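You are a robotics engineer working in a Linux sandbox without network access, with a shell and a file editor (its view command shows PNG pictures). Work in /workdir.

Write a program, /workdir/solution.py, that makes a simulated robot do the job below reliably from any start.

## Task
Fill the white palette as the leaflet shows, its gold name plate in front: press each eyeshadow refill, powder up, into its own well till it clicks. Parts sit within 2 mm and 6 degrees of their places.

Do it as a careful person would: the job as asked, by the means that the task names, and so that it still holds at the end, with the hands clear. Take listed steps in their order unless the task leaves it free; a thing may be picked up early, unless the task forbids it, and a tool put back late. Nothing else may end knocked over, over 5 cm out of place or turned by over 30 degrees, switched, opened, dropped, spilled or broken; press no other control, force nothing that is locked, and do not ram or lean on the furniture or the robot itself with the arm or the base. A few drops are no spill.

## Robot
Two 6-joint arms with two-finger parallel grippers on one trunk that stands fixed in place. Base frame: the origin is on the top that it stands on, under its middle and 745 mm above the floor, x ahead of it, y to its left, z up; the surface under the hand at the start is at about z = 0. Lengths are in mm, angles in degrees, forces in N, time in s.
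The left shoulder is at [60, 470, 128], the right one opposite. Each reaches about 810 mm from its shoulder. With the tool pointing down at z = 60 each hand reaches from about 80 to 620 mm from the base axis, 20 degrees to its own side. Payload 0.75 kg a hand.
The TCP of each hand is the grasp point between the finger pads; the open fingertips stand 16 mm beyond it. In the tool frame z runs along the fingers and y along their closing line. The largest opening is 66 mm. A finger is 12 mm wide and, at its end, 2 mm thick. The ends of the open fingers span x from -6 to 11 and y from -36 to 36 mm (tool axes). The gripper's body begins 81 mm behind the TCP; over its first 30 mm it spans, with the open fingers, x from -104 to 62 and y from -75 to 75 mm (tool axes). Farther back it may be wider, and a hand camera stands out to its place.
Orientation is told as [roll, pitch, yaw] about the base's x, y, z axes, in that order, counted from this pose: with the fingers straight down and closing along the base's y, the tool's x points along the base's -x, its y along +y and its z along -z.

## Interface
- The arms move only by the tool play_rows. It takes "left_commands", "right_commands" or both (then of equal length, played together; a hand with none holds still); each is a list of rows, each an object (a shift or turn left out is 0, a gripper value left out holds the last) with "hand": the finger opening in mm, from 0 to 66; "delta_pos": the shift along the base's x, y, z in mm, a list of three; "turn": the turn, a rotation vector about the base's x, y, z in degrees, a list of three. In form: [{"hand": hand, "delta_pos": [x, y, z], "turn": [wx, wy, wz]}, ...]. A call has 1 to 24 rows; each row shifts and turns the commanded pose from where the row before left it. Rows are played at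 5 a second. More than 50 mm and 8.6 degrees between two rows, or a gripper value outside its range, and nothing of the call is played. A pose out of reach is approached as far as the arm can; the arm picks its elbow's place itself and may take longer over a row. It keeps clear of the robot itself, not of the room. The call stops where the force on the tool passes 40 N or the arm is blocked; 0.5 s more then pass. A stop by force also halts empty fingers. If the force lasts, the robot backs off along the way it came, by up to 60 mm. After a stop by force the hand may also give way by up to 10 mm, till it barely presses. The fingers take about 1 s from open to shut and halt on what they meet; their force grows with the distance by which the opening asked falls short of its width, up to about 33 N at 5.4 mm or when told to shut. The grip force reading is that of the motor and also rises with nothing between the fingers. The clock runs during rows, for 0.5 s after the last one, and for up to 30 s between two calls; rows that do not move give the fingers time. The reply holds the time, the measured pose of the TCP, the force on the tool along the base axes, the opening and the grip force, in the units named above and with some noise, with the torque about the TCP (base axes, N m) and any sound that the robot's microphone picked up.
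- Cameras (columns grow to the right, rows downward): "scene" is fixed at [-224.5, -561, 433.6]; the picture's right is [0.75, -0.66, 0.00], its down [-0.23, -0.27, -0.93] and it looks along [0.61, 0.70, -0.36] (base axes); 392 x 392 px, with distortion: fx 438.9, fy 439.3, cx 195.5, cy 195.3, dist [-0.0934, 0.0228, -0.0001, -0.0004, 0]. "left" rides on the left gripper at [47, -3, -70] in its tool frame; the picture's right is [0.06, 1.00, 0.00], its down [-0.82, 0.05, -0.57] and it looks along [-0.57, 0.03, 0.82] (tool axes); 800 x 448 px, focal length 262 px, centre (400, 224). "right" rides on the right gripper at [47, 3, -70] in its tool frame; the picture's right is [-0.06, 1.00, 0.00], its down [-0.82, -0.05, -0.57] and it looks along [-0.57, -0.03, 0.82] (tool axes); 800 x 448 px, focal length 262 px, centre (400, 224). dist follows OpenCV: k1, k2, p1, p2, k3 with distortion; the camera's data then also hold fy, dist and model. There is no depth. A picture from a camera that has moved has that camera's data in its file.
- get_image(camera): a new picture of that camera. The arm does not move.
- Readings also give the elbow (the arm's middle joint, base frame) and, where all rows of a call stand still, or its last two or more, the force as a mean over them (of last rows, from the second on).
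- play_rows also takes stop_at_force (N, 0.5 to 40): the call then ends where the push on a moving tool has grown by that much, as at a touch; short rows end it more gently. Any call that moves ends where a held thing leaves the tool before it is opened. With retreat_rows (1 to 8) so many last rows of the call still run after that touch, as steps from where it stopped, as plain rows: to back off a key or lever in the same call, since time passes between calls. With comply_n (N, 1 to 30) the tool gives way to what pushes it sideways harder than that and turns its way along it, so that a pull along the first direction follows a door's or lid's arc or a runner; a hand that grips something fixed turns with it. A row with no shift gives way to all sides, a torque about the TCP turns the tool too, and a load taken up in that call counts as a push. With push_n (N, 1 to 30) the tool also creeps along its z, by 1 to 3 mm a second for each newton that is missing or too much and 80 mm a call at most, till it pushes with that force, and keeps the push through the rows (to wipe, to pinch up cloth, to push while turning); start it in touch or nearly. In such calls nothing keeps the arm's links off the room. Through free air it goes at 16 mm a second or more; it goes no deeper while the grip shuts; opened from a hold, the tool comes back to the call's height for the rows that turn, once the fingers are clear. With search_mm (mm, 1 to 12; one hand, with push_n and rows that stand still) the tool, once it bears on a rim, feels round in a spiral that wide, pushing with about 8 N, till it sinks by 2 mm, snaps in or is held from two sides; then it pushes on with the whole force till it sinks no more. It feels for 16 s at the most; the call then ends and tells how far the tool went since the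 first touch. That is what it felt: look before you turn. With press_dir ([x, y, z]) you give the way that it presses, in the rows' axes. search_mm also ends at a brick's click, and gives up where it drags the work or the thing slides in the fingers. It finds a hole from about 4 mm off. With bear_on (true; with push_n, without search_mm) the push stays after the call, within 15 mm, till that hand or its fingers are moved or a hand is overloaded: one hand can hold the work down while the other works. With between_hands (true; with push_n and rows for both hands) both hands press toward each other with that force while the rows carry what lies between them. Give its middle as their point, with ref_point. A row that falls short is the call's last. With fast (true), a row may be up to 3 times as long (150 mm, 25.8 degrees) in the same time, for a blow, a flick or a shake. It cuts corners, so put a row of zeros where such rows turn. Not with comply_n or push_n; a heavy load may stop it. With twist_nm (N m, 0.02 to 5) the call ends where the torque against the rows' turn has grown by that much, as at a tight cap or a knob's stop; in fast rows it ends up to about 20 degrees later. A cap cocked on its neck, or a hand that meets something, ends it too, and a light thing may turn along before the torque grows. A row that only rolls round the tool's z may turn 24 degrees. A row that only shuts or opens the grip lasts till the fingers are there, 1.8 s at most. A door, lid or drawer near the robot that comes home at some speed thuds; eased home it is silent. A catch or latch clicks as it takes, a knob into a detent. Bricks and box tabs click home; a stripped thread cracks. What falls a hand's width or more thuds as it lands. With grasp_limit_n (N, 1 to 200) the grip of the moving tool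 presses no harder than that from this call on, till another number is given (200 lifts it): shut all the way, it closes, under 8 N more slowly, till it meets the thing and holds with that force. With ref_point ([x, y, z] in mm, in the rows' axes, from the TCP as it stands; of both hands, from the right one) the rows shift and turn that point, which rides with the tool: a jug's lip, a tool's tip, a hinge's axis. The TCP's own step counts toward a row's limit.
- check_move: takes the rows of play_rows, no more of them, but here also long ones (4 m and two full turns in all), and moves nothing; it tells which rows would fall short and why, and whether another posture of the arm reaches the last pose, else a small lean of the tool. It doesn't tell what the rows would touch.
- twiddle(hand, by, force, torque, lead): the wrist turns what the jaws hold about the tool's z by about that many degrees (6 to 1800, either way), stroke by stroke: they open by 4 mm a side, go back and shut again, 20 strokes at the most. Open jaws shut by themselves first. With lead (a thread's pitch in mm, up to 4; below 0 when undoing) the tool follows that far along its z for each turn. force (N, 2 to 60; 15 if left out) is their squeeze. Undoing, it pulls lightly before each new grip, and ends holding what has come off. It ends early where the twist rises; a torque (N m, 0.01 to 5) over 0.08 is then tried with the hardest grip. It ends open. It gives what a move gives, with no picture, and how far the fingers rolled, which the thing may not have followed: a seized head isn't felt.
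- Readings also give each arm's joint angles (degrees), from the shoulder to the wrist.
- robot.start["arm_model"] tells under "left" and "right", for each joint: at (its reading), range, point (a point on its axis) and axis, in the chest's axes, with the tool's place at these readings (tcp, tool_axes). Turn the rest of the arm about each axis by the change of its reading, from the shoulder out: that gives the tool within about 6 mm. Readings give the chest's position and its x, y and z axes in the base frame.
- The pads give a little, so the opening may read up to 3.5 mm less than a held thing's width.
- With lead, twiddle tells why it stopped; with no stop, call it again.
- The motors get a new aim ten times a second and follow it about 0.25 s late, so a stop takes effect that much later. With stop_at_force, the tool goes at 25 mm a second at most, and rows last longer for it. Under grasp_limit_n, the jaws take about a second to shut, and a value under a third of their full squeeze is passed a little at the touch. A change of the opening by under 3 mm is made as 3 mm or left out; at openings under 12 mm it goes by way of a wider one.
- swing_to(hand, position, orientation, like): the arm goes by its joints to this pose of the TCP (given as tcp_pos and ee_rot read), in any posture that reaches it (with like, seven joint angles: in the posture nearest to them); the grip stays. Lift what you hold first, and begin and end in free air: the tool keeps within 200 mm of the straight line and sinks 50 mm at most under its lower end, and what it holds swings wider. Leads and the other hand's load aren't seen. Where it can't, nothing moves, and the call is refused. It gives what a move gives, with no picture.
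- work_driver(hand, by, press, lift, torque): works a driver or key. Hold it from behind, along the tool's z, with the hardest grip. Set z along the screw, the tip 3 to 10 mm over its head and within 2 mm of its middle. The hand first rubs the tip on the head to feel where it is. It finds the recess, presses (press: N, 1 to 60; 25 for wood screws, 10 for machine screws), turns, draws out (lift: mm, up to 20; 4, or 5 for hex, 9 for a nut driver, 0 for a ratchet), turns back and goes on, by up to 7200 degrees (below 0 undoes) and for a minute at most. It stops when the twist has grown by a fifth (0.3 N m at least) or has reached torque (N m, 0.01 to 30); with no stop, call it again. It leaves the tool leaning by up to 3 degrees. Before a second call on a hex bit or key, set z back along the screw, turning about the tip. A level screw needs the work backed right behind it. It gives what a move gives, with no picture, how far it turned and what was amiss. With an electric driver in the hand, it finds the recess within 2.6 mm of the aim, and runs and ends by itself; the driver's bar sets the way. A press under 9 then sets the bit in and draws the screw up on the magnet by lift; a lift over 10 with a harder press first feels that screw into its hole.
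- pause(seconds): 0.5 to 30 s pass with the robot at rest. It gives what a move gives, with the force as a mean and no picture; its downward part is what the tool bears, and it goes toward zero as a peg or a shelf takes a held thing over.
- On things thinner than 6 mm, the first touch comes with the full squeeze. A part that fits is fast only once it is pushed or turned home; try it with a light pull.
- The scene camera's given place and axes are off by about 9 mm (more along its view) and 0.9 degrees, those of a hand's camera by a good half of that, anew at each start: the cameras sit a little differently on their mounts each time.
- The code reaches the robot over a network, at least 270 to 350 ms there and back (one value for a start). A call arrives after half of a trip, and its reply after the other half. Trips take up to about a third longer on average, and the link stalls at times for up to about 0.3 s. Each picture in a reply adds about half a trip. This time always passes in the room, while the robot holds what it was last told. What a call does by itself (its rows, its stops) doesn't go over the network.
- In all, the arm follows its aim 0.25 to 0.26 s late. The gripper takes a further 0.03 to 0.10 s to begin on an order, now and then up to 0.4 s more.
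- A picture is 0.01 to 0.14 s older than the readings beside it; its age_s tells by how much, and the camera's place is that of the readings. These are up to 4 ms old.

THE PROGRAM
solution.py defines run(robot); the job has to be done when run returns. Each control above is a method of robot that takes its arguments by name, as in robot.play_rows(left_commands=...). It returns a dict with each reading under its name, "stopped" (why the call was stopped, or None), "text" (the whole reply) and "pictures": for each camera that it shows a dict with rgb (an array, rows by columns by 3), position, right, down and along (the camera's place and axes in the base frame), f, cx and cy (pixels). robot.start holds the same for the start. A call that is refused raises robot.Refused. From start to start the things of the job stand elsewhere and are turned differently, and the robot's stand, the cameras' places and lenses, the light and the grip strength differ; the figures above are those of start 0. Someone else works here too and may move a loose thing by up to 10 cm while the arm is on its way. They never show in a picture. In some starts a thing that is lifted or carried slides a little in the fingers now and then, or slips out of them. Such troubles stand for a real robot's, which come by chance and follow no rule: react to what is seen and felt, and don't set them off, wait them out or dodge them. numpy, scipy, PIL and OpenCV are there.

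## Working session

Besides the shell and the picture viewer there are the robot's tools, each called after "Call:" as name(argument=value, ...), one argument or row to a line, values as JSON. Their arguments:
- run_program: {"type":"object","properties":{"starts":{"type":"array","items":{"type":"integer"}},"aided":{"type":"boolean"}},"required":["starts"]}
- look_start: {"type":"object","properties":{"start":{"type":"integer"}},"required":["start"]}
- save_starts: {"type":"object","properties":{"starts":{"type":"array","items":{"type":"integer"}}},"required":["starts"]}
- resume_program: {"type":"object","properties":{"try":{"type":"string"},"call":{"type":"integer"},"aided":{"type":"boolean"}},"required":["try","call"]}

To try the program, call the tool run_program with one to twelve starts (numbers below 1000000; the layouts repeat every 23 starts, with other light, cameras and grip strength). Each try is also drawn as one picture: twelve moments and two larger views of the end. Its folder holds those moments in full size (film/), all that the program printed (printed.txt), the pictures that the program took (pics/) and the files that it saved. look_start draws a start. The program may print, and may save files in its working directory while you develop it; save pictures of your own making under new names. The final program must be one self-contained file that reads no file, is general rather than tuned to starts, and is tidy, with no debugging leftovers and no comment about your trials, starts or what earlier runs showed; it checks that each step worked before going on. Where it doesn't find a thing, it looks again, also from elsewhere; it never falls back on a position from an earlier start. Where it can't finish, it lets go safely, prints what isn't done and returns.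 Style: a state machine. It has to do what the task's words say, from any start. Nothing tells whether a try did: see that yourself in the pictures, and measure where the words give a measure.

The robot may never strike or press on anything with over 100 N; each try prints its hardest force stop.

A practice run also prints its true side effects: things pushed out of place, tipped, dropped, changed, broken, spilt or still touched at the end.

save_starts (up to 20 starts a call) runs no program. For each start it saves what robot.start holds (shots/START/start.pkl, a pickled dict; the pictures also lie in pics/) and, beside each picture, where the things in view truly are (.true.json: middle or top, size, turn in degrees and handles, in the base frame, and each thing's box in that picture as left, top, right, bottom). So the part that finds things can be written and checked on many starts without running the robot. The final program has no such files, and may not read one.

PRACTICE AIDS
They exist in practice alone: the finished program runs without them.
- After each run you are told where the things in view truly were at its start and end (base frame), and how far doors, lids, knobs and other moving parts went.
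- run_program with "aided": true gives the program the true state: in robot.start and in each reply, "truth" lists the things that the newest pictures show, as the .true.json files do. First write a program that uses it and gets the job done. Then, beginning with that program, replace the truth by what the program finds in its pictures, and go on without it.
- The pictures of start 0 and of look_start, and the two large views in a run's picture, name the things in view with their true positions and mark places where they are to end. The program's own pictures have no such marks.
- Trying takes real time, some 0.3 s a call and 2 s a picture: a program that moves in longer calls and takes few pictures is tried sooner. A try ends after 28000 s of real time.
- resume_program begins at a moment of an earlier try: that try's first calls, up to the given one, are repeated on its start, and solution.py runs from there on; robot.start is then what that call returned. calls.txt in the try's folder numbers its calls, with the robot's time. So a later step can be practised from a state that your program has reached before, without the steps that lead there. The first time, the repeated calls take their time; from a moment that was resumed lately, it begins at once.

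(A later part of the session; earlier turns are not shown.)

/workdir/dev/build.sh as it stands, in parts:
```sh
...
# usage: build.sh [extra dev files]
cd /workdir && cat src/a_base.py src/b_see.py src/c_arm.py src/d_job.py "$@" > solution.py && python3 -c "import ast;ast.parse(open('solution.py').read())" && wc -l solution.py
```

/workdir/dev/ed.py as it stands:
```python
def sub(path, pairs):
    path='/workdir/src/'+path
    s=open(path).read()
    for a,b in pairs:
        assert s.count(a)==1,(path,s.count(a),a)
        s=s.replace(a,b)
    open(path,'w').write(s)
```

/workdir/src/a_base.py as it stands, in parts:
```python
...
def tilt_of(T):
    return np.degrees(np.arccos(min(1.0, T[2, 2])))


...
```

```bash
cd /workdir; sed -n 1,340p src/d_job.py
```

```text
# ---------------------------------------------------------------- planning a carry

LEANS = {0: 0.0, 12: 0.5, 24: 1.6, 33: 4.0}  # a leaning hand reaches farther, at that cost
RELAY_COST = 3.0  # of setting a refill down for the other hand
GRIP_DEPTH = 5.5  # of the fingertips below the powder
SEAT = pose(t=[0, 0, STANDS_OUT])
QUARTERS = [pose(yawed(angle)) for angle in (0, 90, 180, 270)]

# The refill goes in tilted, its lowest corner first, and slides into the well's corner, which sets it right.
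# Each stage gives how far that corner is short of the well's corner and how high it is above the palette.
TILT = 9.0
OVER, NEAR, DIP, IN = [(15, 36)], [(13, 25), (9, 13)], [(5.5, -2.5)], [(2.5, -4.5), (-0.5, -6), (-2, -9.2)]


def grasp(refill, lean):
    return refill @ hand_at([0, 0, lean / 20 - GRIP_DEPTH], 0, lean)


def grip_depth(held):
    """How far below the powder the fingertips' lower corners are. Too deep, they keep the refill out of its well."""
    return -apply(inv(held), FINGER[:2])[:, 2].min()


def between_fingers(held):
    """A refill's pose in the tool frame once the fingers have centred and squared it."""
    pitch = np.degrees(np.arctan2(-held[0, 2], -held[2, 2]))
    return pose(turn([0, pitch, 0]) @ DOWN, held[:3, 3] * [1, 0, 1])


def insertion(arm, well, held, stages):
    """The hand's poses at these stages. The leading corner is the one farthest from the shoulder."""
    away = np.r_[np.sign((well[:3, 3] - arm.shoulder) @ well[:3, :2]), 0]
    R = turn(TILT * np.cross([0, 0, 1], away))
    corner = R @ (15 * away - [0, 0, REFILL_HEIGHT])
    return [well @ pose(R, (WELL_HALF - short) * away + [0, 0, height] - corner) @ inv(held) for short, height in stages]


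def cheapest(options):
    return min(options, key=lambda option: option[0], default=(np.inf, None))


def way_into(arm, well, held):
    """The cost and the pose of the well, counted from the side from which the arm fills it best."""
    def strain(side):
        over, down = insertion(arm, side, held, OVER + IN[-1:])
        return arm.strain(over, down, raised(down, 25))

    return cheapest((strain(well @ Q), well @ Q) for Q in QUARTERS)


def way_onto(arm, spots, held):
    """The cost and the pose of the first of the spots on which the arm can set its refill down."""
    for spot in spots:
        cost, place = cheapest((arm.strain(raised(spot @ Q, 40) @ inv(held)), spot @ Q) for Q in QUARTERS)
        if cost < np.inf:
            return cost, place
    return np.inf, None


def room_for(points, obstacles):
    """How far the points stay from the obstacles, each a top's pose with its half sizes."""
    return min(gap(T, half, points[points[:, 2] < T[2, 3] - 1]).min(initial=20) for T, half in obstacles)


def crowding(hand, opening, obstacles):
    """The cost of having the open fingers near the obstacles."""
    outline = [[x, side * (opening / 2 + y), z] for x in (-3, 3, 9) for side in (-1, 1) for y, z in ((0, 16), (2, 16), (6, 9))]
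    return max(0, 7 - room_for(apply(hand, outline), obstacles)) / 2


@dataclass
class Pick:
    arm: Arm
    refill: np.ndarray  # counted from the side that the hand faces
    lean: float
    opening: float
    relay: bool


# ---------------------------------------------------------------- planning how to right a tumbled refill

SWINGS = [(45, -33), (12, -33), (0, 45), (0, 0)]  # the hand's lean as it takes the refill and as it sets it down
SWING_OPENING = 46
GRIPPER = np.r_[grid((-104, 62), np.arange(-75, 76, 30), [-81]).reshape(-1, 3), [[66, -22, -56], [66, 22, -56]]]


def way_to_right(arms, refill, spots, obstacles):
    """The arm and the hand's poses that take the refill and set it down as near to powder up as can be, or None."""
    def cost(arm, hand):
        gripper = apply(raised(hand, -10), GRIPPER)
        if room_for(gripper, obstacles) < 15 or (gripper @ [1, 0, -0.5]).max() > BOARD_END:
            return np.inf
        return arm.strain(hand, raised(hand, 45), upright(hand, 80)) + crowding(hand, SWING_OPENING, obstacles)

    options = []
    for arm, (first, last) in itertools.product(arms, SWINGS):
        ends = (hand_at(spot[:3, 3] + MIDDLE, heading, last) for spot in spots[::2] for heading in range(0, 360, 30))
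        end_cost, end = cheapest((cost(arm, end), end) for end in ends)
        for x, y, z in ((refill @ Q)[:3, 1] for Q in QUARTERS if end_cost < np.inf):
            hand = hand_at(apply(refill, MIDDLE), np.degrees(np.arctan2(-x, y)), first)
            if abs(z) < 0.7:
                tilt = tilt_of(end @ inv(hand) @ refill)
                settled = 90 * np.searchsorted([60, 108], tilt)
                outcome = settled / 6 + abs(tilt - settled) / 15 + 10 * z ** 2
                options.append((cost(arm, hand) + end_cost + outcome + norm(difference(hand, arm.now)) / 200, (arm, hand, end)))
    total, way = cheapest(options)
    return way if total < np.inf else None


# ---------------------------------------------------------------- the job

FACING = -90.0  # the palette's yaw with its name plate toward the robot
WALL_GRIPS = [hand_at([0, -15, -5], 0), hand_at([0, -15, -5], 180), hand_at([23, 7, -5], 90), hand_at([-23, 7, -5], -90)]
POSTS = [(230, 170, 170), (290, 20, 170), (370, 190, 160), (200, 60, 190), (300, 130, 150), (220, 290, 170), (380, 300, 160)]
MOST_PRESSES = 3
MOST_SWINGS = 10
MOST_TRIES = 20
MOST_TROUBLES = 40


class Job:
    """The state machine. Each state is a method that returns the next one; any Trouble leads to recover."""

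    def __init__(self, robot):
        self.robot = robot
        self.sounds = []
        self.arms = [Arm(robot, side, self.sounds) for side in ('right', 'left')]
        self.arm = self.arms[0]  # the one at work
        self.leaflet = None  # the printed shade for each well
        self.misprint = {}  # for each well, how its refill's shade differs from the printed one
        self.palette = None
        self.loose = {}  # for each well, the last sighting of its refill
        self.first_places = {}  # for each well, where its refill lay on the board at first
        self.filled = set()  # the wells that hold their refills
        self.clicked = set()
        self.given_up = {}
        self.k = None  # the number of the well at hand
        self.last_place = None  # of its refill
        self.pick = None
        self.held = None  # the pose, in the tool frame, of what the hand holds
        self.hold = None  # follows a refill that is held powder up
        self.tries = Counter()

    def run(self):
        state = self.begin
        while state:
            try:
                state = state()
            except Trouble as trouble:
                print(f'{state.__name__}: {trouble}')
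                state = self.recover if self.may_try('troubles', MOST_TROUBLES) else None
        self.finish()

    def may_try(self, what, most):
        self.tries[what] += 1
        return self.tries[what] <= most

    def use(self, arm):
        """Clears the way for that arm."""
        for other in self.arms:
            if other is not arm:
                self.arm = other
                other.park()
        self.arm = arm

    # ---- what is known and seen

    def well(self, k):
        return self.palette @ pose(t=WELLS[k])

    def shades(self):
        return self.leaflet + (np.median(list(self.misprint.values()), 0) if len(self.misprint) > 2 else 0)

    def well_for(self, tint):
        """The well to which a refill of that shade belongs, or None."""
        unlike = unlikeness(tint, self.shades())
        return int(unlike.argmin()) if unlike.min() < 1.4 else None

    def other_refills(self):
        return [s.pose for k, s in self.loose.items() if k != self.k] + [self.well(k) @ SEAT for k in self.filled]

    def obstacles(self):
        return [(self.palette, PALETTE_HALF)] + [(T, 15.0) for T in self.other_refills()]

    def free_spots(self):
        """Clear places on the part of the board over which the refills were spread, those nearest to both arms first."""
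        places = np.array([self.palette[:3, 3], *self.first_places.values()])
        low, high = places.min(0) - 10, places.max(0) + 10
        points = grid(np.arange(low[0], high[0], 8), np.arange(low[1], high[1], 8), [LYING]).reshape(-1, 3)
        room = np.min([gap(T, half, points) for T, half in self.obstacles()], 0)
        reach = np.max([norm(points - arm.shoulder, axis=1) for arm in self.arms], 0)
        best = np.argsort(reach + 8 * np.maximum(0, 38 - room))
        return [pose(self.palette[:3, :3], points[n]) for n in best[room[best] > 24][:60:6]]

    def look(self):
        view = self.arm.look()
        if self.held is not None:
            view.hidden = view.hidden_with([self.arm.tool @ self.held])
        return view

    def see_palette(self, view):
        astray = {self.k} if self.held is None and self.k not in self.loose else set()
        T = find_palette(view, self.filled, set(range(len(WELLS))) - self.filled - astray, self.palette)
        if T is not None:
            self.palette = self.arm.level(view, T)
        return T is not None

    def take_stock(self, view):
        """Notes all that the view shows: the leaflet, the palette and the refills."""
        if self.leaflet is None:
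            self.leaflet = read_leaflet(view)
        palette_seen = self.see_palette(view)
        if self.palette is None or self.leaflet is None:
            return
        for sighting in sorted(Overview(view, self.palette).on_board(), key=lambda s: s.clearness):
            k = self.well_for(sighting.shade)
            if k is not None and k not in self.filled:
                self.loose[k] = sighting
                self.first_places.setdefault(k, sighting.pose[:3, 3])
                self.misprint[k] = sighting.shade - self.leaflet[k]
        if self.k is None or self.k in self.loose or self.k in self.filled or self.held is not None:
            return
        if palette_seen and self.lies_in_well(view, self.k) and self.tries['press', self.k] < MOST_PRESSES:
            self.filled.add(self.k)

    def see_tumbled(self, view, guess=None):
        """Whether the view shows the refill at hand, lying anyhow. That is then its last place."""
        T = find_tumbled(view, self.palette, self.shades()[self.k], self.other_refills(), guess)
        if T is not None:
            self.last_place = T
        return T is not None

    def lies_in_well(self, view, k):
        """Whether the view shows the right refill in that well, powder up."""
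        seat = self.well(k) @ SEAT
        T, clearness = measure_refill(view, [seat], 4, FLAT, whole=False)
        tint = Overview(view, self.palette).tint(T)
        return clearness > Overview.CLEAR and norm((T - seat)[:2, 3]) < 3 and unlikeness(tint, self.shades()).argmin() == k

    def holds_refill(self):
        return self.arm.shut and 25 < self.arm.opening < 34

    def heard_click(self):
        return any('snap' in sound for sound in self.sounds)

    def check_hold(self, view):
        """Follows the refill where it has slid in the fingers. Returns whether it is still held well."""
        if not self.holds_refill():
            raise Trouble('the refill is no longer in the fingers')
        T = self.hold.follow(view)
        if T is None:
            return False
        self.held = between_fingers(inv(self.arm.tool) @ T)
        slide = difference(self.held, inv(grasp(np.eye(4), self.pick.lean)))
        return norm(slide[:3]) < 9 and norm(slide[3:]) < 15

    def poses_at(self, stages):
        """The hand's poses at these stages of the insertion, with the refill turned as it is."""
        well = squared_up(self.well(self.k), yaw_of(self.arm.now @ self.held))
        return insertion(self.arm, well, self.held, stages)

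    def aside_of(self, stages):
        return norm(difference(self.poses_at(stages)[-1], self.arm.now)[:2])

    def depth_in_well(self):
        """Of the held refill's two corners beside the leading one: they stay on the rim unless it is in."""
        T = inv(self.well(self.k)) @ self.arm.now @ self.held
        heights = np.sort(apply(T, 15 * CORNERS - [0, 0, REFILL_HEIGHT])[:, 2])
        return -heights[1:3].mean() if norm(T[:2, 3]) < 7 else 0.0

    def plan(self, arms):
        """The best way for one of the arms to take the refill at hand, or None."""
        sighting, obstacles, spots = self.loose[self.k], self.obstacles(), self.free_spots()
        options = []
        for arm, lean in itertools.product(arms, LEANS):
            held = inv(grasp(np.eye(4), lean))
            direct = way_into(arm, self.well(self.k), held)[0]
            relay = way_onto(arm, spots[:1], held)[0] + RELAY_COST
            for refill in (sighting.pose @ Q for Q in QUARTERS):
                hand = grasp(refill, lean)
                cost = LEANS[lean] + min(direct, relay) + arm.strain(hand, raised(hand, 75))
                for opening, tight in ((44, 0), (38, 0.6)):
                    pick = Pick(arm, refill, lean, opening, relay < direct)
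                    options.append((cost + tight + crowding(hand, opening, obstacles), pick))
        cost, pick = cheapest(options)
        return pick if cost < np.inf else None

    # ---- states: getting ready

    def begin(self):
        for arm in self.arms:
            self.arm = arm
            self.take_stock(arm.view_of(self.robot.start))
        return self.survey

    def posts(self):
        """The places from which to look about: above where a refill was lost, then on both sides of the palette."""
        if self.last_place is not None:
            for turned, height in ((0, 100), (70, 120), (-70, 120)):
                point = np.r_[self.last_place[:2, 3], height]
                hands = [hand_at(point, self.arm.bearing(self.last_place) + turned, lean) for lean in LEANS]
                yield from [(self.arm, hand) for hand in hands if self.arm.strain(hand) < np.inf][:1]
        middle = np.mean([arm.now[1, 3] for arm in self.arms])
        if self.palette is None:
            yield self.arms[int(middle > 0)], hand_at([240, middle, 170])
        for (x, aside, z), arm in itertools.product(POSTS, self.arms):
            yield arm, hand_at([x, (middle if self.palette is None else self.palette[1, 3]) + arm.sign * aside, z])

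    def survey(self):
        """Looks from one place after another until all that is missing has been seen."""
        wanted = set(range(len(WELLS))) - self.filled if self.k is None else {self.k}
        for arm, hand in self.posts():
            if arm.strain(hand) < np.inf:
                self.use(arm)
                arm.travel(hand, opening=66)
                view = self.look()
                self.take_stock(view)
                if wanted <= self.filled | set(self.loose):
                    return self.choose
                if self.k is not None and self.see_tumbled(view) and self.may_try(('swing', self.k), MOST_SWINGS):
                    return self.locate_tumbled
        if self.leaflet is None or self.palette is None:
            print('The palette or its leaflet was not found.')
            return None
        if self.k is not None and not self.may_try(('survey', self.k), 1):
            self.given_up[self.k] = 'its refill was lost, or could not be turned powder up'
        return self.choose

    def choose(self):
        """Takes the first well of the leaflet's order that is not done."""
        if self.heard_click():
            self.filled.add(self.k)
            self.clicked.add(self.k)
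        self.sounds.clear()
        if abs(wrap(yaw_of(self.palette) - FACING)) > 11 and not self.filled and self.may_try('turn', 4):
            return self.turn_palette
        k = next((k for k in range(len(WELLS)) if k not in self.clicked and k not in self.given_up), None)
        if k != self.k:
```

```bash
cd /workdir; sed -n 340,642p src/d_job.py
```

```text
        if k != self.k:
            self.k, self.last_place = k, None
        if k is None:
            return self.inspect
        if not self.may_try(k, MOST_TRIES):
            self.given_up[k] = 'its refill did not click in after many tries'
            return self.choose
        return self.press if k in self.filled else self.locate if k in self.loose else self.survey

    def turn_palette(self):
        """Lifts the empty palette by a wall between two wells and sets it down with its name plate in front."""
        def ease(arm, hand):
            return arm.strain(self.palette @ hand, raised(self.place_for_palette() @ hand, 30)), (arm, hand)

        cost, (arm, hand) = cheapest(itertools.starmap(ease, itertools.product(self.arms, WALL_GRIPS)))
        if cost == np.inf:
            raise Trouble('the palette is out of reach')
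        self.use(arm)
        for height in (90, 30):
            arm.travel(raised(self.palette @ hand, height), opening=32)
            before = self.palette
            if not self.see_palette(self.look()) or norm(difference(self.palette, before)) > height / 2:
                return self.survey
        arm.move(raised(self.palette @ hand, 12), step=6)
        arm.move(self.palette @ hand, step=5)
        arm.grip(0)
        if not 11 < arm.opening < 19:
            raise Trouble("the fingers missed the palette's wall")
        self.held = inv(arm.now) @ self.palette
        start, end = arm.now, self.place_for_palette() @ inv(self.held)
        arm.move(raised(start, 22), raised(end, 22), step=10)
        self.palette = arm.now @ self.held
        self.let_go(PALETTE_TOP)
        arm.rise(110)
        return self.choose if self.see_palette(self.look()) else self.survey

    def place_for_palette(self):
        """The palette facing the robot where it is, or just beside that where refills are in the way."""
        refills = np.array([s.pose[:3, 3] for s in self.loose.values()]).reshape(-1, 3)
        shifts = grid(*[np.arange(-24, 25, 8)] * 2, [0]).reshape(-1, 3)
        places = [pose(yawed(FACING), self.palette[:3, 3] + shift) for shift in shifts]
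        room = np.array([gap(T, PALETTE_HALF, refills).min(initial=50) for T in places])
        return places[np.argmin(norm(shifts, axis=1) / 3 - room)]

    # ---- states: one refill

    def locate(self):
        """Looks at the refill from above, with the hand that is to take it."""
        self.last_place = self.loose[self.k].pose
        self.pick = self.plan(self.arms)
        del self.loose[self.k]
        if self.pick is None:
            raise Trouble('the refill or its well is out of reach')
        self.use(self.pick.arm)
        self.arm.travel(raised(grasp(self.pick.refill, self.pick.lean), 75), opening=self.pick.opening)
        self.take_stock(self.look())
        if self.k not in self.loose or norm((self.loose[self.k].pose - self.last_place)[:2, 3]) > 35:
            return self.choose
        self.last_place = self.loose[self.k].pose
        self.pick = self.plan([self.arm])
        return self.take_refill if self.pick else self.choose

    def take_refill(self):
        """Measures the refill from close by, grips it near its top and lifts it."""
        arm, pick = self.arm, self.pick
        del self.loose[self.k]

        def measure(view, refill, radius):
            refill, clearness = measure_refill(view, turned_a_little(refill), radius, BY_SIZE)
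            if clearness < Overview.CLEAR:
                raise Trouble('the refill is not where it was')
            return refill

        arm.travel(raised(grasp(pick.refill, pick.lean), 28), opening=pick.opening)
        refill = measure(self.look(), pick.refill, 10)
        for last in (False, False, True):
            hand = grasp(refill, pick.lean)
            arm.move(raised(hand, 13), step=6)
            arm.lower_to(hand, step=5, above=1.8, below=2.2)
            arm.grip(0)
            if not self.holds_refill():
                raise Trouble('the fingers missed the refill')
            view = self.look()
            refill = measure(view, refill, 7)
            held = between_fingers(inv(arm.now) @ refill)
            if last or 2 < grip_depth(held) < 8.7:
                break
            arm.grip(pick.opening)
        self.held, self.hold = held, Hold(view, inv(view.cam) @ refill)
        arm.rise()
        return self.set_down if pick.relay else self.carry

    def set_down(self):
        """Lays the refill on a clear spot of the board, for the other hand or a better grip."""
        arm = self.arm
        for last in (False, True):
            spot = way_onto(arm, self.free_spots(), self.held)[1]
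            if spot is None:
                raise Trouble('there is no clear spot within reach')
            arm.travel(raised(spot, 14 if last else 40) @ inv(self.held))
            if not last:
                view = self.look()
                self.take_stock(view)
                self.check_hold(view)
        self.last_place = spot
        self.let_go(spot[2, 3])
        arm.rise()
        self.loose[self.k] = Sighting(spot, self.shades()[self.k], 0.0)
        return self.choose

    def carry(self):
        """Brings the refill, tilted, over its well."""
        cost, well = way_into(self.arm, self.well(self.k), self.held)
        if cost == np.inf or not self.may_try(('carry', self.k, self.tries[self.k]), 3):
            return self.set_down
        self.arm.travel(*insertion(self.arm, well, self.held, OVER))
        view = self.look()
        if not self.see_palette(view):
            return self.seek_palette
        if not self.check_hold(view):
            return self.set_down
        return self.line_up if self.aside_of(OVER) < 25 else self.carry

    def seek_palette(self):
        """Looks for the palette from higher up, the refill in hand."""
        self.arm.rise()
        self.arm.move(hand_at([self.palette[0, 3] - 40, self.palette[1, 3] + 60 * self.arm.sign, 140]))
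        return self.carry if self.see_palette(self.look()) else self.set_down

    def line_up(self):
        """Comes down to just above the well and looks once more."""
        self.arm.move(*self.poses_at(NEAR), step=5)
        view = self.look()
        self.see_palette(view)
        if not self.check_hold(view):
            return self.set_down
        if self.aside_of(NEAR) < 8:
            return self.insert
        self.arm.rise()
        return self.carry

    def insert(self):
        """Slides the refill into the well's corner, and lets go only where it has got in."""
        arm = self.arm
        dip, *goals = self.poses_at(DIP + IN)
        arm.lower_to(dip, step=2.5, above=1.5, below=np.inf)
        arm.move(*goals, step=2.5, down=True)
        if self.depth_in_well() < 1.5:
            arm.move(raised(goals[-1], -2), step=2.5, down=True)
        view = self.look()
        self.see_palette(view)
        if not (self.heard_click() or self.check_hold(view) and self.depth_in_well() > 0.8):
            arm.rise()
            return self.carry
        self.last_place, self.held = self.well(self.k), None
        arm.grip(39)
        self.filled.add(self.k)
        self.tries['press', self.k] = 0
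        arm.rise(50)
        return self.press

    def press(self):
        """Presses on the refill's rim with both fingertips until it clicks."""
        def ease(arm, Q, lean):
            hand = Q @ hand_at([0, 0, 0], 0, lean)
            change = 1 if arm is not self.arm else abs(wrap(heading_of(self.well(self.k) @ hand) - heading_of(arm.now))) / 150
            return arm.strain(raised(self.well(self.k) @ hand, 35)) + LEANS[lean] + 2 * change, (arm, hand)

        cost, (arm, hand) = cheapest(itertools.starmap(ease, itertools.product(self.arms, QUARTERS, LEANS)))
        if cost == np.inf:
            raise Trouble('the well is out of reach')
        self.use(arm)
        arm.travel(raised(self.well(self.k) @ hand, 24), opening=25)
        view = self.look()
        self.last_place = self.well(self.k)
        self.see_palette(view)
        if not self.lies_in_well(view, self.k) or not self.may_try(('press', self.k), MOST_PRESSES):
            self.filled.remove(self.k)
            return self.choose
        if norm((self.well(self.k) - self.last_place)[:2, 3]) > 15:
            return self.choose
        hand = self.well(self.k) @ hand
        arm.move(raised(hand, 11), step=4)
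        arm.move(raised(hand, -3 * self.tries['press', self.k]), step=2.5, down=True)
        arm.rise()
        return self.choose

    # ---- states: a refill that has tumbled

    def plan_swing(self, arms):
        way = way_to_right(arms, self.last_place, self.free_spots(), self.obstacles())
        if way is None:
            raise Trouble('the tumbled refill is out of reach')
        return way

    def locate_tumbled(self):
        """Looks at it from close by and at a slant, to see how it lies."""
        arm, hand, _ = self.plan_swing(self.arms)
        self.use(arm)
        post = upright(hand, 80) @ pose(t=[35, 0, 0])
        arm.travel(post if arm.strain(post) < np.inf else upright(hand, 80), opening=66)
        view = self.look()
        self.take_stock(view)
        astray = self.k not in self.loose and self.k not in self.filled
        return self.right_refill if astray and self.see_tumbled(view) else self.choose

    def right_refill(self):
        """Takes it and sets it down on a clear spot of the board, up to a quarter turn nearer to powder up."""
        arm, hand, end = self.plan_swing(self.arms)
        self.use(arm)
        arm.travel(upright(hand, 80), opening=SWING_OPENING)
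        arm.move(at_least(raised(hand, 35), 55), step=10)
        view, before = self.look(), self.last_place
        self.see_palette(view)
        if not self.see_tumbled(view, before):
            raise Trouble('the tumbled refill is not where it was')
        hand = pose(t=apply(self.last_place, MIDDLE) - apply(before, MIDDLE)) @ hand
        arm.move(raised(hand, 25), step=6)
        arm.lower_to(hand, step=5, above=1.8, below=4)
        arm.grip(0)
        if not self.holds_refill():
            raise Trouble('the fingers missed the refill')
        self.held, self.hold = inv(arm.now) @ self.last_place, None
        arm.rise()
        arm.move(upright(arm.now, 80), upright(end, 80), raised(end, 40))
        self.see_palette(self.look())
        self.last_place = arm.now @ self.held
        self.let_go(BOARD_TOP - ((BOX + MIDDLE) @ self.last_place[2, :3]).min())
        arm.rise()
        arm.move(upright(arm.now, 80))
        return self.choose

    # ---- states: troubles and the end

    def let_go(self, height):
        """Lowers what the hand holds until its top is at that height, and opens the fingers a little."""
        above = (self.arm.now @ self.held)[2, 3] - height
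        self.held = None
        self.arm.move(raised(self.arm.now, -above - 1), step=4)
        self.arm.grip(self.arm.opening + 12)

    def recover(self):
        """Keeps a refill that is still in the fingers; else frees the hand, so that it can look again."""
        if self.held is not None:
            self.arm.grip(0)
            if self.hold and self.holds_refill() and self.may_try(('keep', self.k), 3):
                self.arm.rise()
                return self.set_down
        self.free_hand()
        return self.survey if self.k is None else self.choose

    def free_hand(self):
        """Sets down what the hand holds, a refill or the palette, and lifts the hand clear."""
        arm = self.arm
        if self.held is not None:
            self.last_place = arm.now @ self.held
            if arm.opening > 20:
                below = [T[2, 3] for T, half in self.obstacles() if gap(T, half, self.last_place[:3, 3]) < 15]
                self.let_go(max(below, default=BOARD_TOP) + REFILL_HEIGHT)
            elif arm.opening > 5:
                self.let_go(PALETTE_TOP)
            self.held = None
        elif arm.shut:
            arm.grip(min(66, arm.opening + 12))
        arm.rise()

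    def inspect(self):
        """Looks at the palette from above until each well that clicked has shown its refill."""
        unseen = set(self.clicked)
        for arm, hand in self.posts_over_palette():
            self.use(arm)
            arm.travel(hand, opening=66)
            view = self.look()
            if self.see_palette(view):
                unseen = {k for k in unseen if not self.lies_in_well(view, k)}
            if not unseen:
                break
        for k in unseen:
            self.given_up[k] = 'its refill clicked, but does not show in place'
        return None

    def posts_over_palette(self):
        x, y, _ = self.palette[:3, 3]
        posts = [(arm, hand_at([x + ahead, y + arm.sign * 20, 130])) for ahead in (-20, 30) for arm in self.arms]
        return sorted((post for post in posts if post[0].strain(post[1]) < np.inf), key=lambda post: post[0] is not self.arm)

    def finish(self):
        for step in (self.free_hand, *(arm.park for arm in self.arms)):
            try:
                step()
            except Trouble as trouble:
                print(f'finish: {trouble}')
        for k in range(len(WELLS)):
            if k in self.given_up or k not in self.clicked:
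                print(f"Not done: well {k + 1}, {self.given_up.get(k, 'it was not reached')}.")
        if self.palette is not None and abs(wrap(yaw_of(self.palette) - FACING)) > 30:
            print("Not done: the palette's name plate is not in front.")
        if len(self.clicked) == len(WELLS) and not self.given_up:
            print('All refills have clicked into their wells.')


def run(robot):
    Job(robot).run()
```

```bash
cd /workdir/dev; ls; cat t68.py t69.py; cat tt.sh sm.sh; cat spy.py inj_tumble.py inj_drop.py endcheck.py; ls ../ ; ls ../tries | tail
```

```text
G.pkl
a.out
an1.py
an10.py
an11.py
an2.py
an3.py
an4.py
an5.py
an6.py
an7.py
an8.py
an9.py
arm.py
b.out
build.sh
core.py
dims.py
e100.py
e101.py
e102.py
e60.py
e61.py
e62.py
e63.py
e64.py
e65.py
e90.py
e91.py
e92.py
e93.py
e94.py
e95.py
ed.py
end027.txt
end028.txt
end029.txt
endcheck.py
exp1.py
exp2.py
exp3.py
exp4.py
exp5.py
exp6.py
exp7.py
exp_turn.py
find.py
fing.pkl
fing.py
fing2.py
fric.pkl
inj_drop.py
inj_tumble.py
kin.py
lay.py
leaf.npy
leaflet.py
lv0.pkl
lv1.pkl
mkseat.py
mont.py
motion.pkl
o1.txt
o2.txt
p44.sh
p52.sh
par.sh
reach.py
refill.py
replay.py
rf.py
scenes0.png
scenes1.png
scenes2.png
seat.pkl
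sm.sh
spy.py
t1.py
t10.py
t11.py
t12.py
t13.py
t14.py
t15.py
t16.py
t17.py
t18.py
t19.py
t2.py
t20.py
t21.py
t22.py
t23.py
t24.py
t25.py
t26.py
t27.py
t28.py
t29.py
t3.py
t30.py
t31.py
t32.py
t33.py
t34.py
t35.py
t36.py
t37.py
t38.py
t39.py
t4.py
t40.py
t41.py
t42.py
t43.py
t44.py
t45.py
t46.py
t47.py
t48.py
t49.py
t5.py
t50.py
t51.py
t52.py
t53.py
t54.py
t55.py
t56.py
t57.py
t58.py
t59.py
t6.out
t6.py
t60.py
t61.py
t62.py
t63.py
t64.py
t65.py
t66.py
t67.py
t68.py
t69.py
t7.py
t8.py
t9.py
trk.py
tt.sh
tum1.pkl
tumble.py
u2.py
util.py
v.png
v1.png
vision.py
# offline check of the tumbled finder on logged looks
from t64 import *
import t64,sys,os,time
from mont import mont
def load(run):
    L=pickle.load(open(f'../runs/{run}/looks0.pkl','rb'))
    F=sorted(glob.glob(f'../runs/{run}/pics/*.png'),key=lambda f:int(os.path.basename(f).split('_')[0]))[3:]
    for l in L: l['file']=F[l['index']-1]; l['run']=run
    return L
def one(l):
    name=NAMES[l['k']]; tr=l['truth'][name+' eyeshadow refill']; c=np.array(tr['centre']); v=view_of(l)
    tp=(np.array(l['truth']['white refill palette']['centre'])-l['palette'][:3,3])*[1,1,0]
    uv=v.project(inv(v.cam),c-tp); vis=bool(v.shows(uv[None],v.hidden)[0]) and apply(inv(v.cam),c)[2]>0 and c[0]>120
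    g=l['guess'] if len(l['guess']) else None
    SCORES.clear(); T=find_tumbled(v,l['palette'],l['shades'][l['k']],l['others'],g)
    s=SCORES[-1] if SCORES else 0
    return dict(l=l,vis=vis,T=T,s=s,tr=tr,err=None if T is None else apply(T,MIDDLE)+tp-c,dt=None if T is None else tilt_of(T)-tr['tilt'],d=norm(c-v.cam[:3,3]))
def draw(r):
    l=r['l']; v=view_of(l); im=cv2.imread(l['file']); im=cv2.add(im,im//2)
    T=r['T'] if r['T'] is not None else pose(t=r['tr']['centre'])
    C=inv(v.cam)@T; uv=v.project(C,MIDDLE)
    raw=cv2.getRectSubPix(im,(120,120),tuple(map(float,uv)))
    if r['T'] is not None:
      for a,b in itertools.combinations(BOX,2):
        if (a!=b).sum()==1: cv2.line(im,*[tuple(map(int,16*q)) for q in v.project(C,[a+MIDDLE,b+MIDDLE])],(0,255,0) if a[2]+b[2]<12 else (0,0,255),1,shift=4)
    im=np.vstack([raw,cv2.getRectSubPix(im,(120,120),tuple(map(float,uv)))]); cv2.putText(im,f"{l['run'][-3:]}:{l['n']} {r['s']:.2f}",(2,12),0,0.45,(0,255,255),1); return im
if __name__=='__main__':
    from multiprocessing import Pool
    Ls=[l for run in sys.argv[1:] for l in load(run) if 'tumbled' in l]
    with Pool(2) as p: R=p.map(one,Ls)
    bad=[]
    for st in ('survey','locate_tumbled','right_refill'):
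        rr=[r for r in R if r['l']['state']==st]
        ok=[r for r in rr if r['T'] is not None and norm(r['err'][:2])<30]
        fp=[r for r in rr if r['T'] is not None and norm(r['err'][:2])>=30]
        miss=[r for r in rr if r['T'] is None and r['vis'] and r['d']<260]
        E=np.array([np.r_[r['err'],r['dt']] for r in ok])
        print(st,len(rr),'found',len(ok),'false',[round(float(r['s']),2) for r in fp],'missed',[round(float(r['s']),2) for r in miss],'z mean %.1f'%E[:,2].mean(),'rms',np.sqrt((E**2).mean(0)).round(1),'low',np.sort([r['s'] for r in ok])[:4].round(2))
        bad+=fp+miss+[r for r in ok if abs(r['err'][2])>7 or abs(r['dt'])>20]
    for r in bad: print(r['l']['run'][-3:],r['l']['n'],r['l']['state'][:3],NAMES[r['l']['k']],'%.2f'%r['s'],None if r['T'] is None else (r['err'].round(),round(r['dt'])),r['tr']['tilt'],'lev',r['l'].get('levelled'),'d',round(r['d']))
    mont([draw(r) for r in bad[:36]],12,1.1)
from t68 import *
import t64
from multiprocessing import Pool
Ls=[l for run in sorted(glob.glob('../runs/03[4-9]*/looks0.pkl')) for l in load(run.split('/')[2]) if 'tumbled' in l]
Ls=[l for l in Ls if l['truth'][NAMES[l['k']]+' eyeshadow refill']['centre'][0]>120 or l['n']<62]
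Ls+=[{**l,'guess':(),'state':'survey'} for c in pickle.load(open('tum1.pkl','rb')) for l in c if l['levelled']]
def job(a):
    P[:]=a[0]; r=one(a[1]); r['l']=r['l']['state']; return r
base=list(P)
for ch in eval(sys.argv[1]):
    q=list(base)
    for i,x in ch.items(): q[i]=x
    with Pool(2) as p: R=p.map(job,[(q,l) for l in Ls])
    out=str(ch)
    for name,rr in (('far',[r for r in R if r['l']=='survey']),('near',[r for r in R if r['l']!='survey'])):
        ok=[r for r in rr if r['T'] is not None and norm(r['err'][:2])<30]
        fp=[round(float(r['s']),2) for r in rr if r['T'] is not None and norm(r['err'][:2])>=30]
        E=np.array([np.r_[r['err'],r['dt']] for r in ok])
        out+=f"\n   {name} {len(ok)}/{len(rr)} fp {fp} zmean {E[:,2].mean():.1f} rms {np.sqrt((E**2).mean(0)).round(1)} gross {np.sum((abs(E[:,2])>8)|(abs(E[:,3])>25))} low {np.sort([r['s'] for r in ok])[:5].round(2)}"
    print(out,flush=True)
#!/bin/sh
# the tumbled parts of traces
for r in "$@"; do echo "== $r"; sed 's/np.float64//g; s/array//g' ../runs/$r/trace.txt | awk '/^\[/{st=$3; k=$4} /TROUBLE/{print k, $0} /tumbled [0-9]/{print st, $0} /swing/&&st=="right_refill"{print}' | sed 's/  */ /g; s/\.0\b//g; s/\[ /[/g; s/(((/(/g; s/((/(/g; s/locate_tumbled tumbled/ LT/; s/right_refill tumbled/ RR/; s/survey tumbled/ sv/' | cut -c1-130; done
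#!/bin/sh
# short state summary of runs
for r in "$@"; do echo "== $r"; python3 - "$r" <<'PY'
import sys,re
out=[];last=None
for l in open(f'/workdir/runs/{sys.argv[1]}/trace.txt'):
    m=re.match(r'\[(\d+) (\d+)s\] (\w+) (\w*) (\w+)',l)
    if m:
        if m[4]!=last: out.append(f'\n{m[4]}[{m[1]}]:'); last=m[4]
        out.append({'locate_tumbled':'LT','right_refill':'RIGHT','take_refill':'take','locate':'loc','insert':'ins','line_up':'lu'}.get(m[3],m[3].upper() if m[3] not in('carry','press') else m[3])+('' if m[3] not in('take_refill','press') else '/'+m[5][0]))
    elif 'TROUBLE' in l or 'REFUSED' in l: out.append('<'+l.strip()[:110]+'>')
    elif 'heard' in l: out.append(re.search(r"heard: ([^']*)",l)[1])
    elif re.match(r'\s+pal \d+ False',l): out.append('nopal'+l.split()[1])
    elif re.match(r'\s+hold False',l): out.append('NOHOLD')
    elif re.match(r'\s+lies \w+ False',l): out.append('nolies')
    elif re.match(r'\s+plan \(',l):
        p=l.split('(')[1].replace("'",'').replace(')','').split(', '); s=f'({p[2]},{p[3]}{p[4].strip()[:1]})'
        if out[-1][0]=='(': out[-1]=s
        else: out.append(s)
print(' '.join(out))
PY
done


# ================= practice only: logging =================
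import pickle, time, traceback
np.set_printoptions(precision=1, suppress=True, linewidth=200)
NAMES = 'gold pink cream purple red orange black brown teal'.split()
LOG = open('trace.txt', 'w')
REPLIES = []
TRUTH = {}
def note(*a):
    print(*a, file=LOG, flush=True)
class Spy:
    def __init__(s, r):
        s.r = r; s.start = r.start; s.Refused = r.Refused; s.n = 0; s.t = 0; s.hook = None; s.views = 0
        s.keep(r.start); pickle.dump(r.start, open('start.pkl', 'wb'))
    def keep(s, rep):
        for t in rep.get('truth', []): TRUTH[t['name']] = t
    def __getattr__(s, n):
        def f(**k):
            if s.hook: k = s.hook(n, k) or k
            try: rep = getattr(s.r, n)(**k)
            except s.Refused as e:
                note('   REFUSED', e); raise
            s.n += 1; s.t = rep.get('t', s.t)
            REPLIES.append((n, k, {**rep, 'pictures': {c: {a: b for a, b in p.items() if a != 'rgb'} for c, p in rep.get('pictures', {}).items()}}))
            heard = [l for l in rep['text'].splitlines() if l.startswith('heard')]
            if heard or rep.get('stopped'): note('   call', s.n, n, heard, rep.get('stopped'))
            if n == 'get_image': s.keep(rep)
            return rep
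        return f
def _wrap(name, after):
    old = getattr(Job, name)
    def f(self, *a, **k):
        r = old(self, *a, **k); after(self, r, *a); return r
    f.__name__ = name; setattr(Job, name, f)
def _state(name):
    old = getattr(Job, name)
    def f(self):
        note(f'[{self.robot.n} {self.robot.t:.0f}s] {name}', NAMES[self.k] if self.k is not None else '', self.arm.side)
        try: return old(self)
        except Trouble as e:
            note('   TROUBLE', e); raise
    f.__name__ = name; setattr(Job, name, f)
for _n in 'begin survey turn_palette locate take_refill set_down carry seek_palette line_up insert press locate_tumbled right_refill recover inspect finish'.split():
    if hasattr(Job, _n): _state(_n)
def _tr(self):
    t = TRUTH.get(NAMES[self.k] + ' eyeshadow refill') if self.k is not None else None
    return t and (t['centre'], t['yaw'], t['tilt'])
def _pal(self, r, v):
    t = TRUTH.get('white refill palette')
    note('     pal', self.robot.n, r and (self.palette[:2, 3], round(yaw_of(self.palette), 1), turn_of(self.arm.twist)[:2], round(self.arm.shift[2], 1)), 'true', t and (t['centre'], t['yaw']))
_wrap('see_palette', _pal)
_wrap('take_stock', lambda self, r, v: note('     stock', {NAMES[k]: tuple(s.pose[:2, 3].round().astype(int).tolist()) for k, s in self.loose.items()}, 'true', _tr(self)))
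_wrap('plan', lambda self, p, a: note('     plan', p and (p.arm.side, round(yaw_of(p.refill)), p.lean, p.opening, 'relay' * int(p.relay))))
_wrap('lies_in_well', lambda self, r, v, k: note('     lies', NAMES[k], r, _tr(self)))
if hasattr(Job, 'see_tumbled'):
    _wrap('see_tumbled', lambda self, r, v, *a: note('     tumbled', self.robot.n, round(float(globals().get('SCORES', [0])[-1]), 2) if globals().get('SCORES') else '', r and (apply(self.last_place, MIDDLE), round(tilt_of(self.last_place)), round(yaw_of(self.last_place))), 'true', _tr(self)))
    _wrap('plan_swing', lambda self, w, a: note('     swing', w[0].side, [(apply(h, TIP), round(w[0].roll(h)), round(np.degrees(np.arcsin(-h[2, 0])))) for h in w[1:]], 'ends', round(tilt_of(w[2] @ inv(w[1]) @ self.last_place))))
    _wrap('let_go', lambda self, r, h: note('     let go', round(h), apply(self.arm.now, TIP)))
def _hold(self, r, v):
    X = inv(squared_up(self.well(self.k), yaw_of(self.arm.now @ self.held))) @ self.arm.now @ self.held
    note('     hold', r, difference(self.held, inv(grasp(np.eye(4), self.pick.lean))), 'at', X[:3, 3], turn_of(X[:3, :3]), 'z', np.sort(apply(X, 15 * CORNERS - [0, 0, 13])[:, 2])[:3], self.arm.opening)
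_wrap('check_hold', _hold)
LOOKS = []
_old_look = Job.look
def _look(self):
    import sys
    v = _old_look(self); self.robot.views += 1
    LOOKS.append(dict(n=self.robot.n, state=sys._getframe(1).f_code.co_name, index=self.robot.views, f=v.f, centre=v.centre, view=v, tool=self.arm.tool, opening=self.arm.opening, palette=self.palette, filled=set(self.filled), held=self.held, k=self.k, truth=dict(TRUTH), now=self.arm.now, shades=None if self.leaflet is None else self.shades(), lean=self.pick and self.pick.lean))
    for l in LOOKS[-2:-1]: l['cam'] = l.pop('view').cam
    return v
Job.look = _look
def _after(self, r, v):
    LOOKS and 'view' in LOOKS[-1] and LOOKS[-1].update(palette=self.palette, others=r and self.other_refills(), levelled=r)
_wrap('see_palette', _after)
if hasattr(Job, 'see_tumbled'): _wrap('see_tumbled', lambda self, r, v, *a: LOOKS[-1].update(others=self.other_refills(), tumbled=r, guess=a and a[0]))
def run(robot):
    spy = Spy(robot); t0 = time.process_time()
    try:
        job = Job(spy)
        if 'inject' in globals(): inject(job, spy)
        job.run()
        print('calls', spy.n, 't', round(spy.t), 'cpu', round(time.process_time() - t0))
    except Exception:
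        note(traceback.format_exc()); raise
    finally:
        for l in LOOKS[-1:]: l['cam'] = l.pop('view').cam
        pickle.dump(LOOKS, open('looks0.pkl', 'wb'))
        pickle.dump(REPLIES, open('replies.pkl', 'wb'))

def inject(job, spy):
    rng = np.random.default_rng(int(abs(spy.start['left_tcp_pos'][0]) * 10))
    plan = set(int(k) for k in rng.permutation(9)[:5])
    old = Job.carry
    def carry(self):
        if self.k not in plan: return old(self)
        plan.discard(self.k); arm = self.arm
        for _ in range(200):
            p = self.palette[:3, 3] + [rng.uniform(-60, 70), arm.sign * rng.uniform(0, 170), 0]; p[2] = rng.uniform(62, 72)
            hand = hand_at(p, arm.bearing(pose(t=p)) + rng.uniform(-90, 90), rng.choice([-35, 45, 50]))
            if arm.strain(hand, upright(hand, 80)) < np.inf and apply(hand, GRIPPER)[:, 0].max() < 470: break
        arm.move(upright(arm.now, 80), upright(hand, 80), hand)
        arm.play([{'hand': 38.0}, {}, {}]); arm.move(upright(hand, 80)); arm.grip(0)
        note('   TROUBLE injected drop', p)
        raise Trouble('the held thing left the tool')
    carry.__name__ = 'carry'
    Job.carry = carry

def inject(job, spy):
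    rng = np.random.default_rng(int(abs(spy.start['left_tcp_pos'][0]) * 10))
    plan = {8: 'near', **{int(k): w for k, w in zip(rng.permutation(8)[:2], ['near', 'travel'])}}
    old = Arm.play
    def play(self, rows):
        import sys
        stack = []
        f = sys._getframe(1)
        while f: stack.append(f.f_code.co_name); f = f.f_back
        w = plan.get(job.k)
        if job.held is not None and w and 'move' in stack:
            hit = w == 'rise' and 'take_refill' in stack or w == 'travel' and 'carry' in stack and 'travel' in stack or w == 'near' and 'line_up' in stack
            if hit:
                del plan[job.k]
                m = max(1, int(len(rows) * rng.uniform(0.25, 0.9)))
                old(self, rows[:m]); old(self, [{'hand': 36.0}, {}]); old(self, [{'hand': 0.0}, {}])
                note('   TROUBLE injected drop', w, apply(self.now, TIP))
                self.reset_aim()
                raise Trouble('the held thing left the tool')
        return old(self, rows)
    Arm.play = play
import re,sys,numpy as np
names='gold pink cream purple red orange black brown teal'.split()
W=[np.array([x*46,y*46+8]) for y in (1,0,-1) for x in (1,0,-1)]
for line in open(sys.argv[1]):
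    if not line.strip(): continue
    tag,*v=line.split(); v=np.array(v,float); p,yaw=v[:2],v[2]; R=v[3:].reshape(9,4)
    order='cream pink gold orange red purple teal brown black'.split()
    c,s=np.cos(np.radians(yaw)),np.sin(np.radians(yaw)); M=np.array([[c,-s],[s,c]])
    d=[np.linalg.norm(R[i,:2]-p-M@W[names.index(n)]) for i,n in enumerate(order)]
    a=abs((R[:,3]-yaw+45)%90-45)
    print(tag,'max offset %.1f mm'%max(d),'max turn %.0f'%a.max(),'z',set(R[:,2]),'palette yaw',yaw)
dev
pics
runs
shots
solution.py
src
src_026
src_028
src_030
src_032
start0ls: cannot access '../tries': No such file or directory
```

```bash
cd /workdir/dev; cat > e110.py <<'EOF'
from ed import sub
sub('a_base.py',[("np.arccos(min(1.0, T[2, 2]))","np.arccos(np.clip(T[2, 2], -1, 1))")])
EOF
PYTHONPATH=. python3 e110.py; cd ..; sh dev/build.sh; cd dev; head -20 t64.py; time python3 t69.py "[{0:0.01,4:0},{0:0.01,4:0,3:0},{0:0.01,4:0,2:0.0015}]"
```

```text
1607 solution.py
import pickle,glob
src=''.join(open(f'../src/{f}.py').read() for f in 'a_base b_see c_arm d_job'.split()); exec(src)
NAMES='gold pink cream purple red orange black brown teal'.split()
def view_of(l):
    v=View(dict(rgb=cv2.imread(l['file'])[...,::-1],f=l['f'],cx=l['centre'][0]+.5,cy=l['centre'][1]+.5,right=l['cam'][:3,0],down=l['cam'][:3,1],along=l['cam'][:3,2],position=l['cam'][:3,3]))
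    v.hide_fingers(l['tool'],l['opening']); return v
if __name__=='__main__':
  W={k:[] for k in range(9)}
  for f in sorted(glob.glob('../runs/032*/looks.pkl')):
    for l in pickle.load(open(f,'rb')):
        if l['state'] not in('locate','survey') or l['state']=='survey' and l['n']>60 or l['shades'] is None or l['palette'] is None: continue
        v=view_of(l); o=Overview(v,l['palette'])
        for s in o.on_board():
            k=int(unlikeness(s.shade,l['shades']).argmin()); T=inv(v.cam)@s.pose; eye=inv(T)[:3,3]
            for d,e in zip(SIDES,np.roll(SIDES,-1,0)):
                if eye@d>55:
                    P=15*d+e*np.arange(-9,10,3)[:,None]+[0,0,-6]
                    uv=v.project(T,P)
                    if v.shows(uv,v.hidden).all(): W[k].append(np.r_[shade(np.median(sample(v.image,uv),0),o.ground(s.pose[:3,3])),l['shades'][k]])
  np.set_printoptions(precision=2,suppress=True,linewidth=200)
{0: 0.01, 4: 0}
   far 67/124 fp [0.67] zmean 0.1 rms [ 3.5  3.5  3.6 25.3] gross 7 low [0.56 0.56 0.59 0.59 0.6 ]
   near 28/28 fp [] zmean 0.6 rms [4.2 3.4 3.6 7.5] gross 2 low [0.58 0.6  0.63 0.63 0.66]
{0: 0.01, 4: 0, 3: 0}
   far 67/124 fp [0.65] zmean -0.2 rms [ 3.6  2.9  3.6 26.5] gross 6 low [0.56 0.56 0.59 0.6  0.6 ]
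   near 28/28 fp [] zmean -0.6 rms [4.2 3.5 4.  8. ] gross 3 low [0.59 0.61 0.63 0.65 0.66]
{0: 0.01, 4: 0, 2: 0.0015}
   far 67/124 fp [0.72, 0.67] zmean -0.1 rms [ 3.6  2.2  3.7 25.3] gross 7 low [0.56 0.56 0.56 0.58 0.59]
   near 28/28 fp [] zmean 0.5 rms [4.2 3.5 3.7 7.7] gross 2 low [0.57 0.59 0.63 0.63 0.66]
real	3m23.924s
user	6m30.187s
sys	0m6.435s
```

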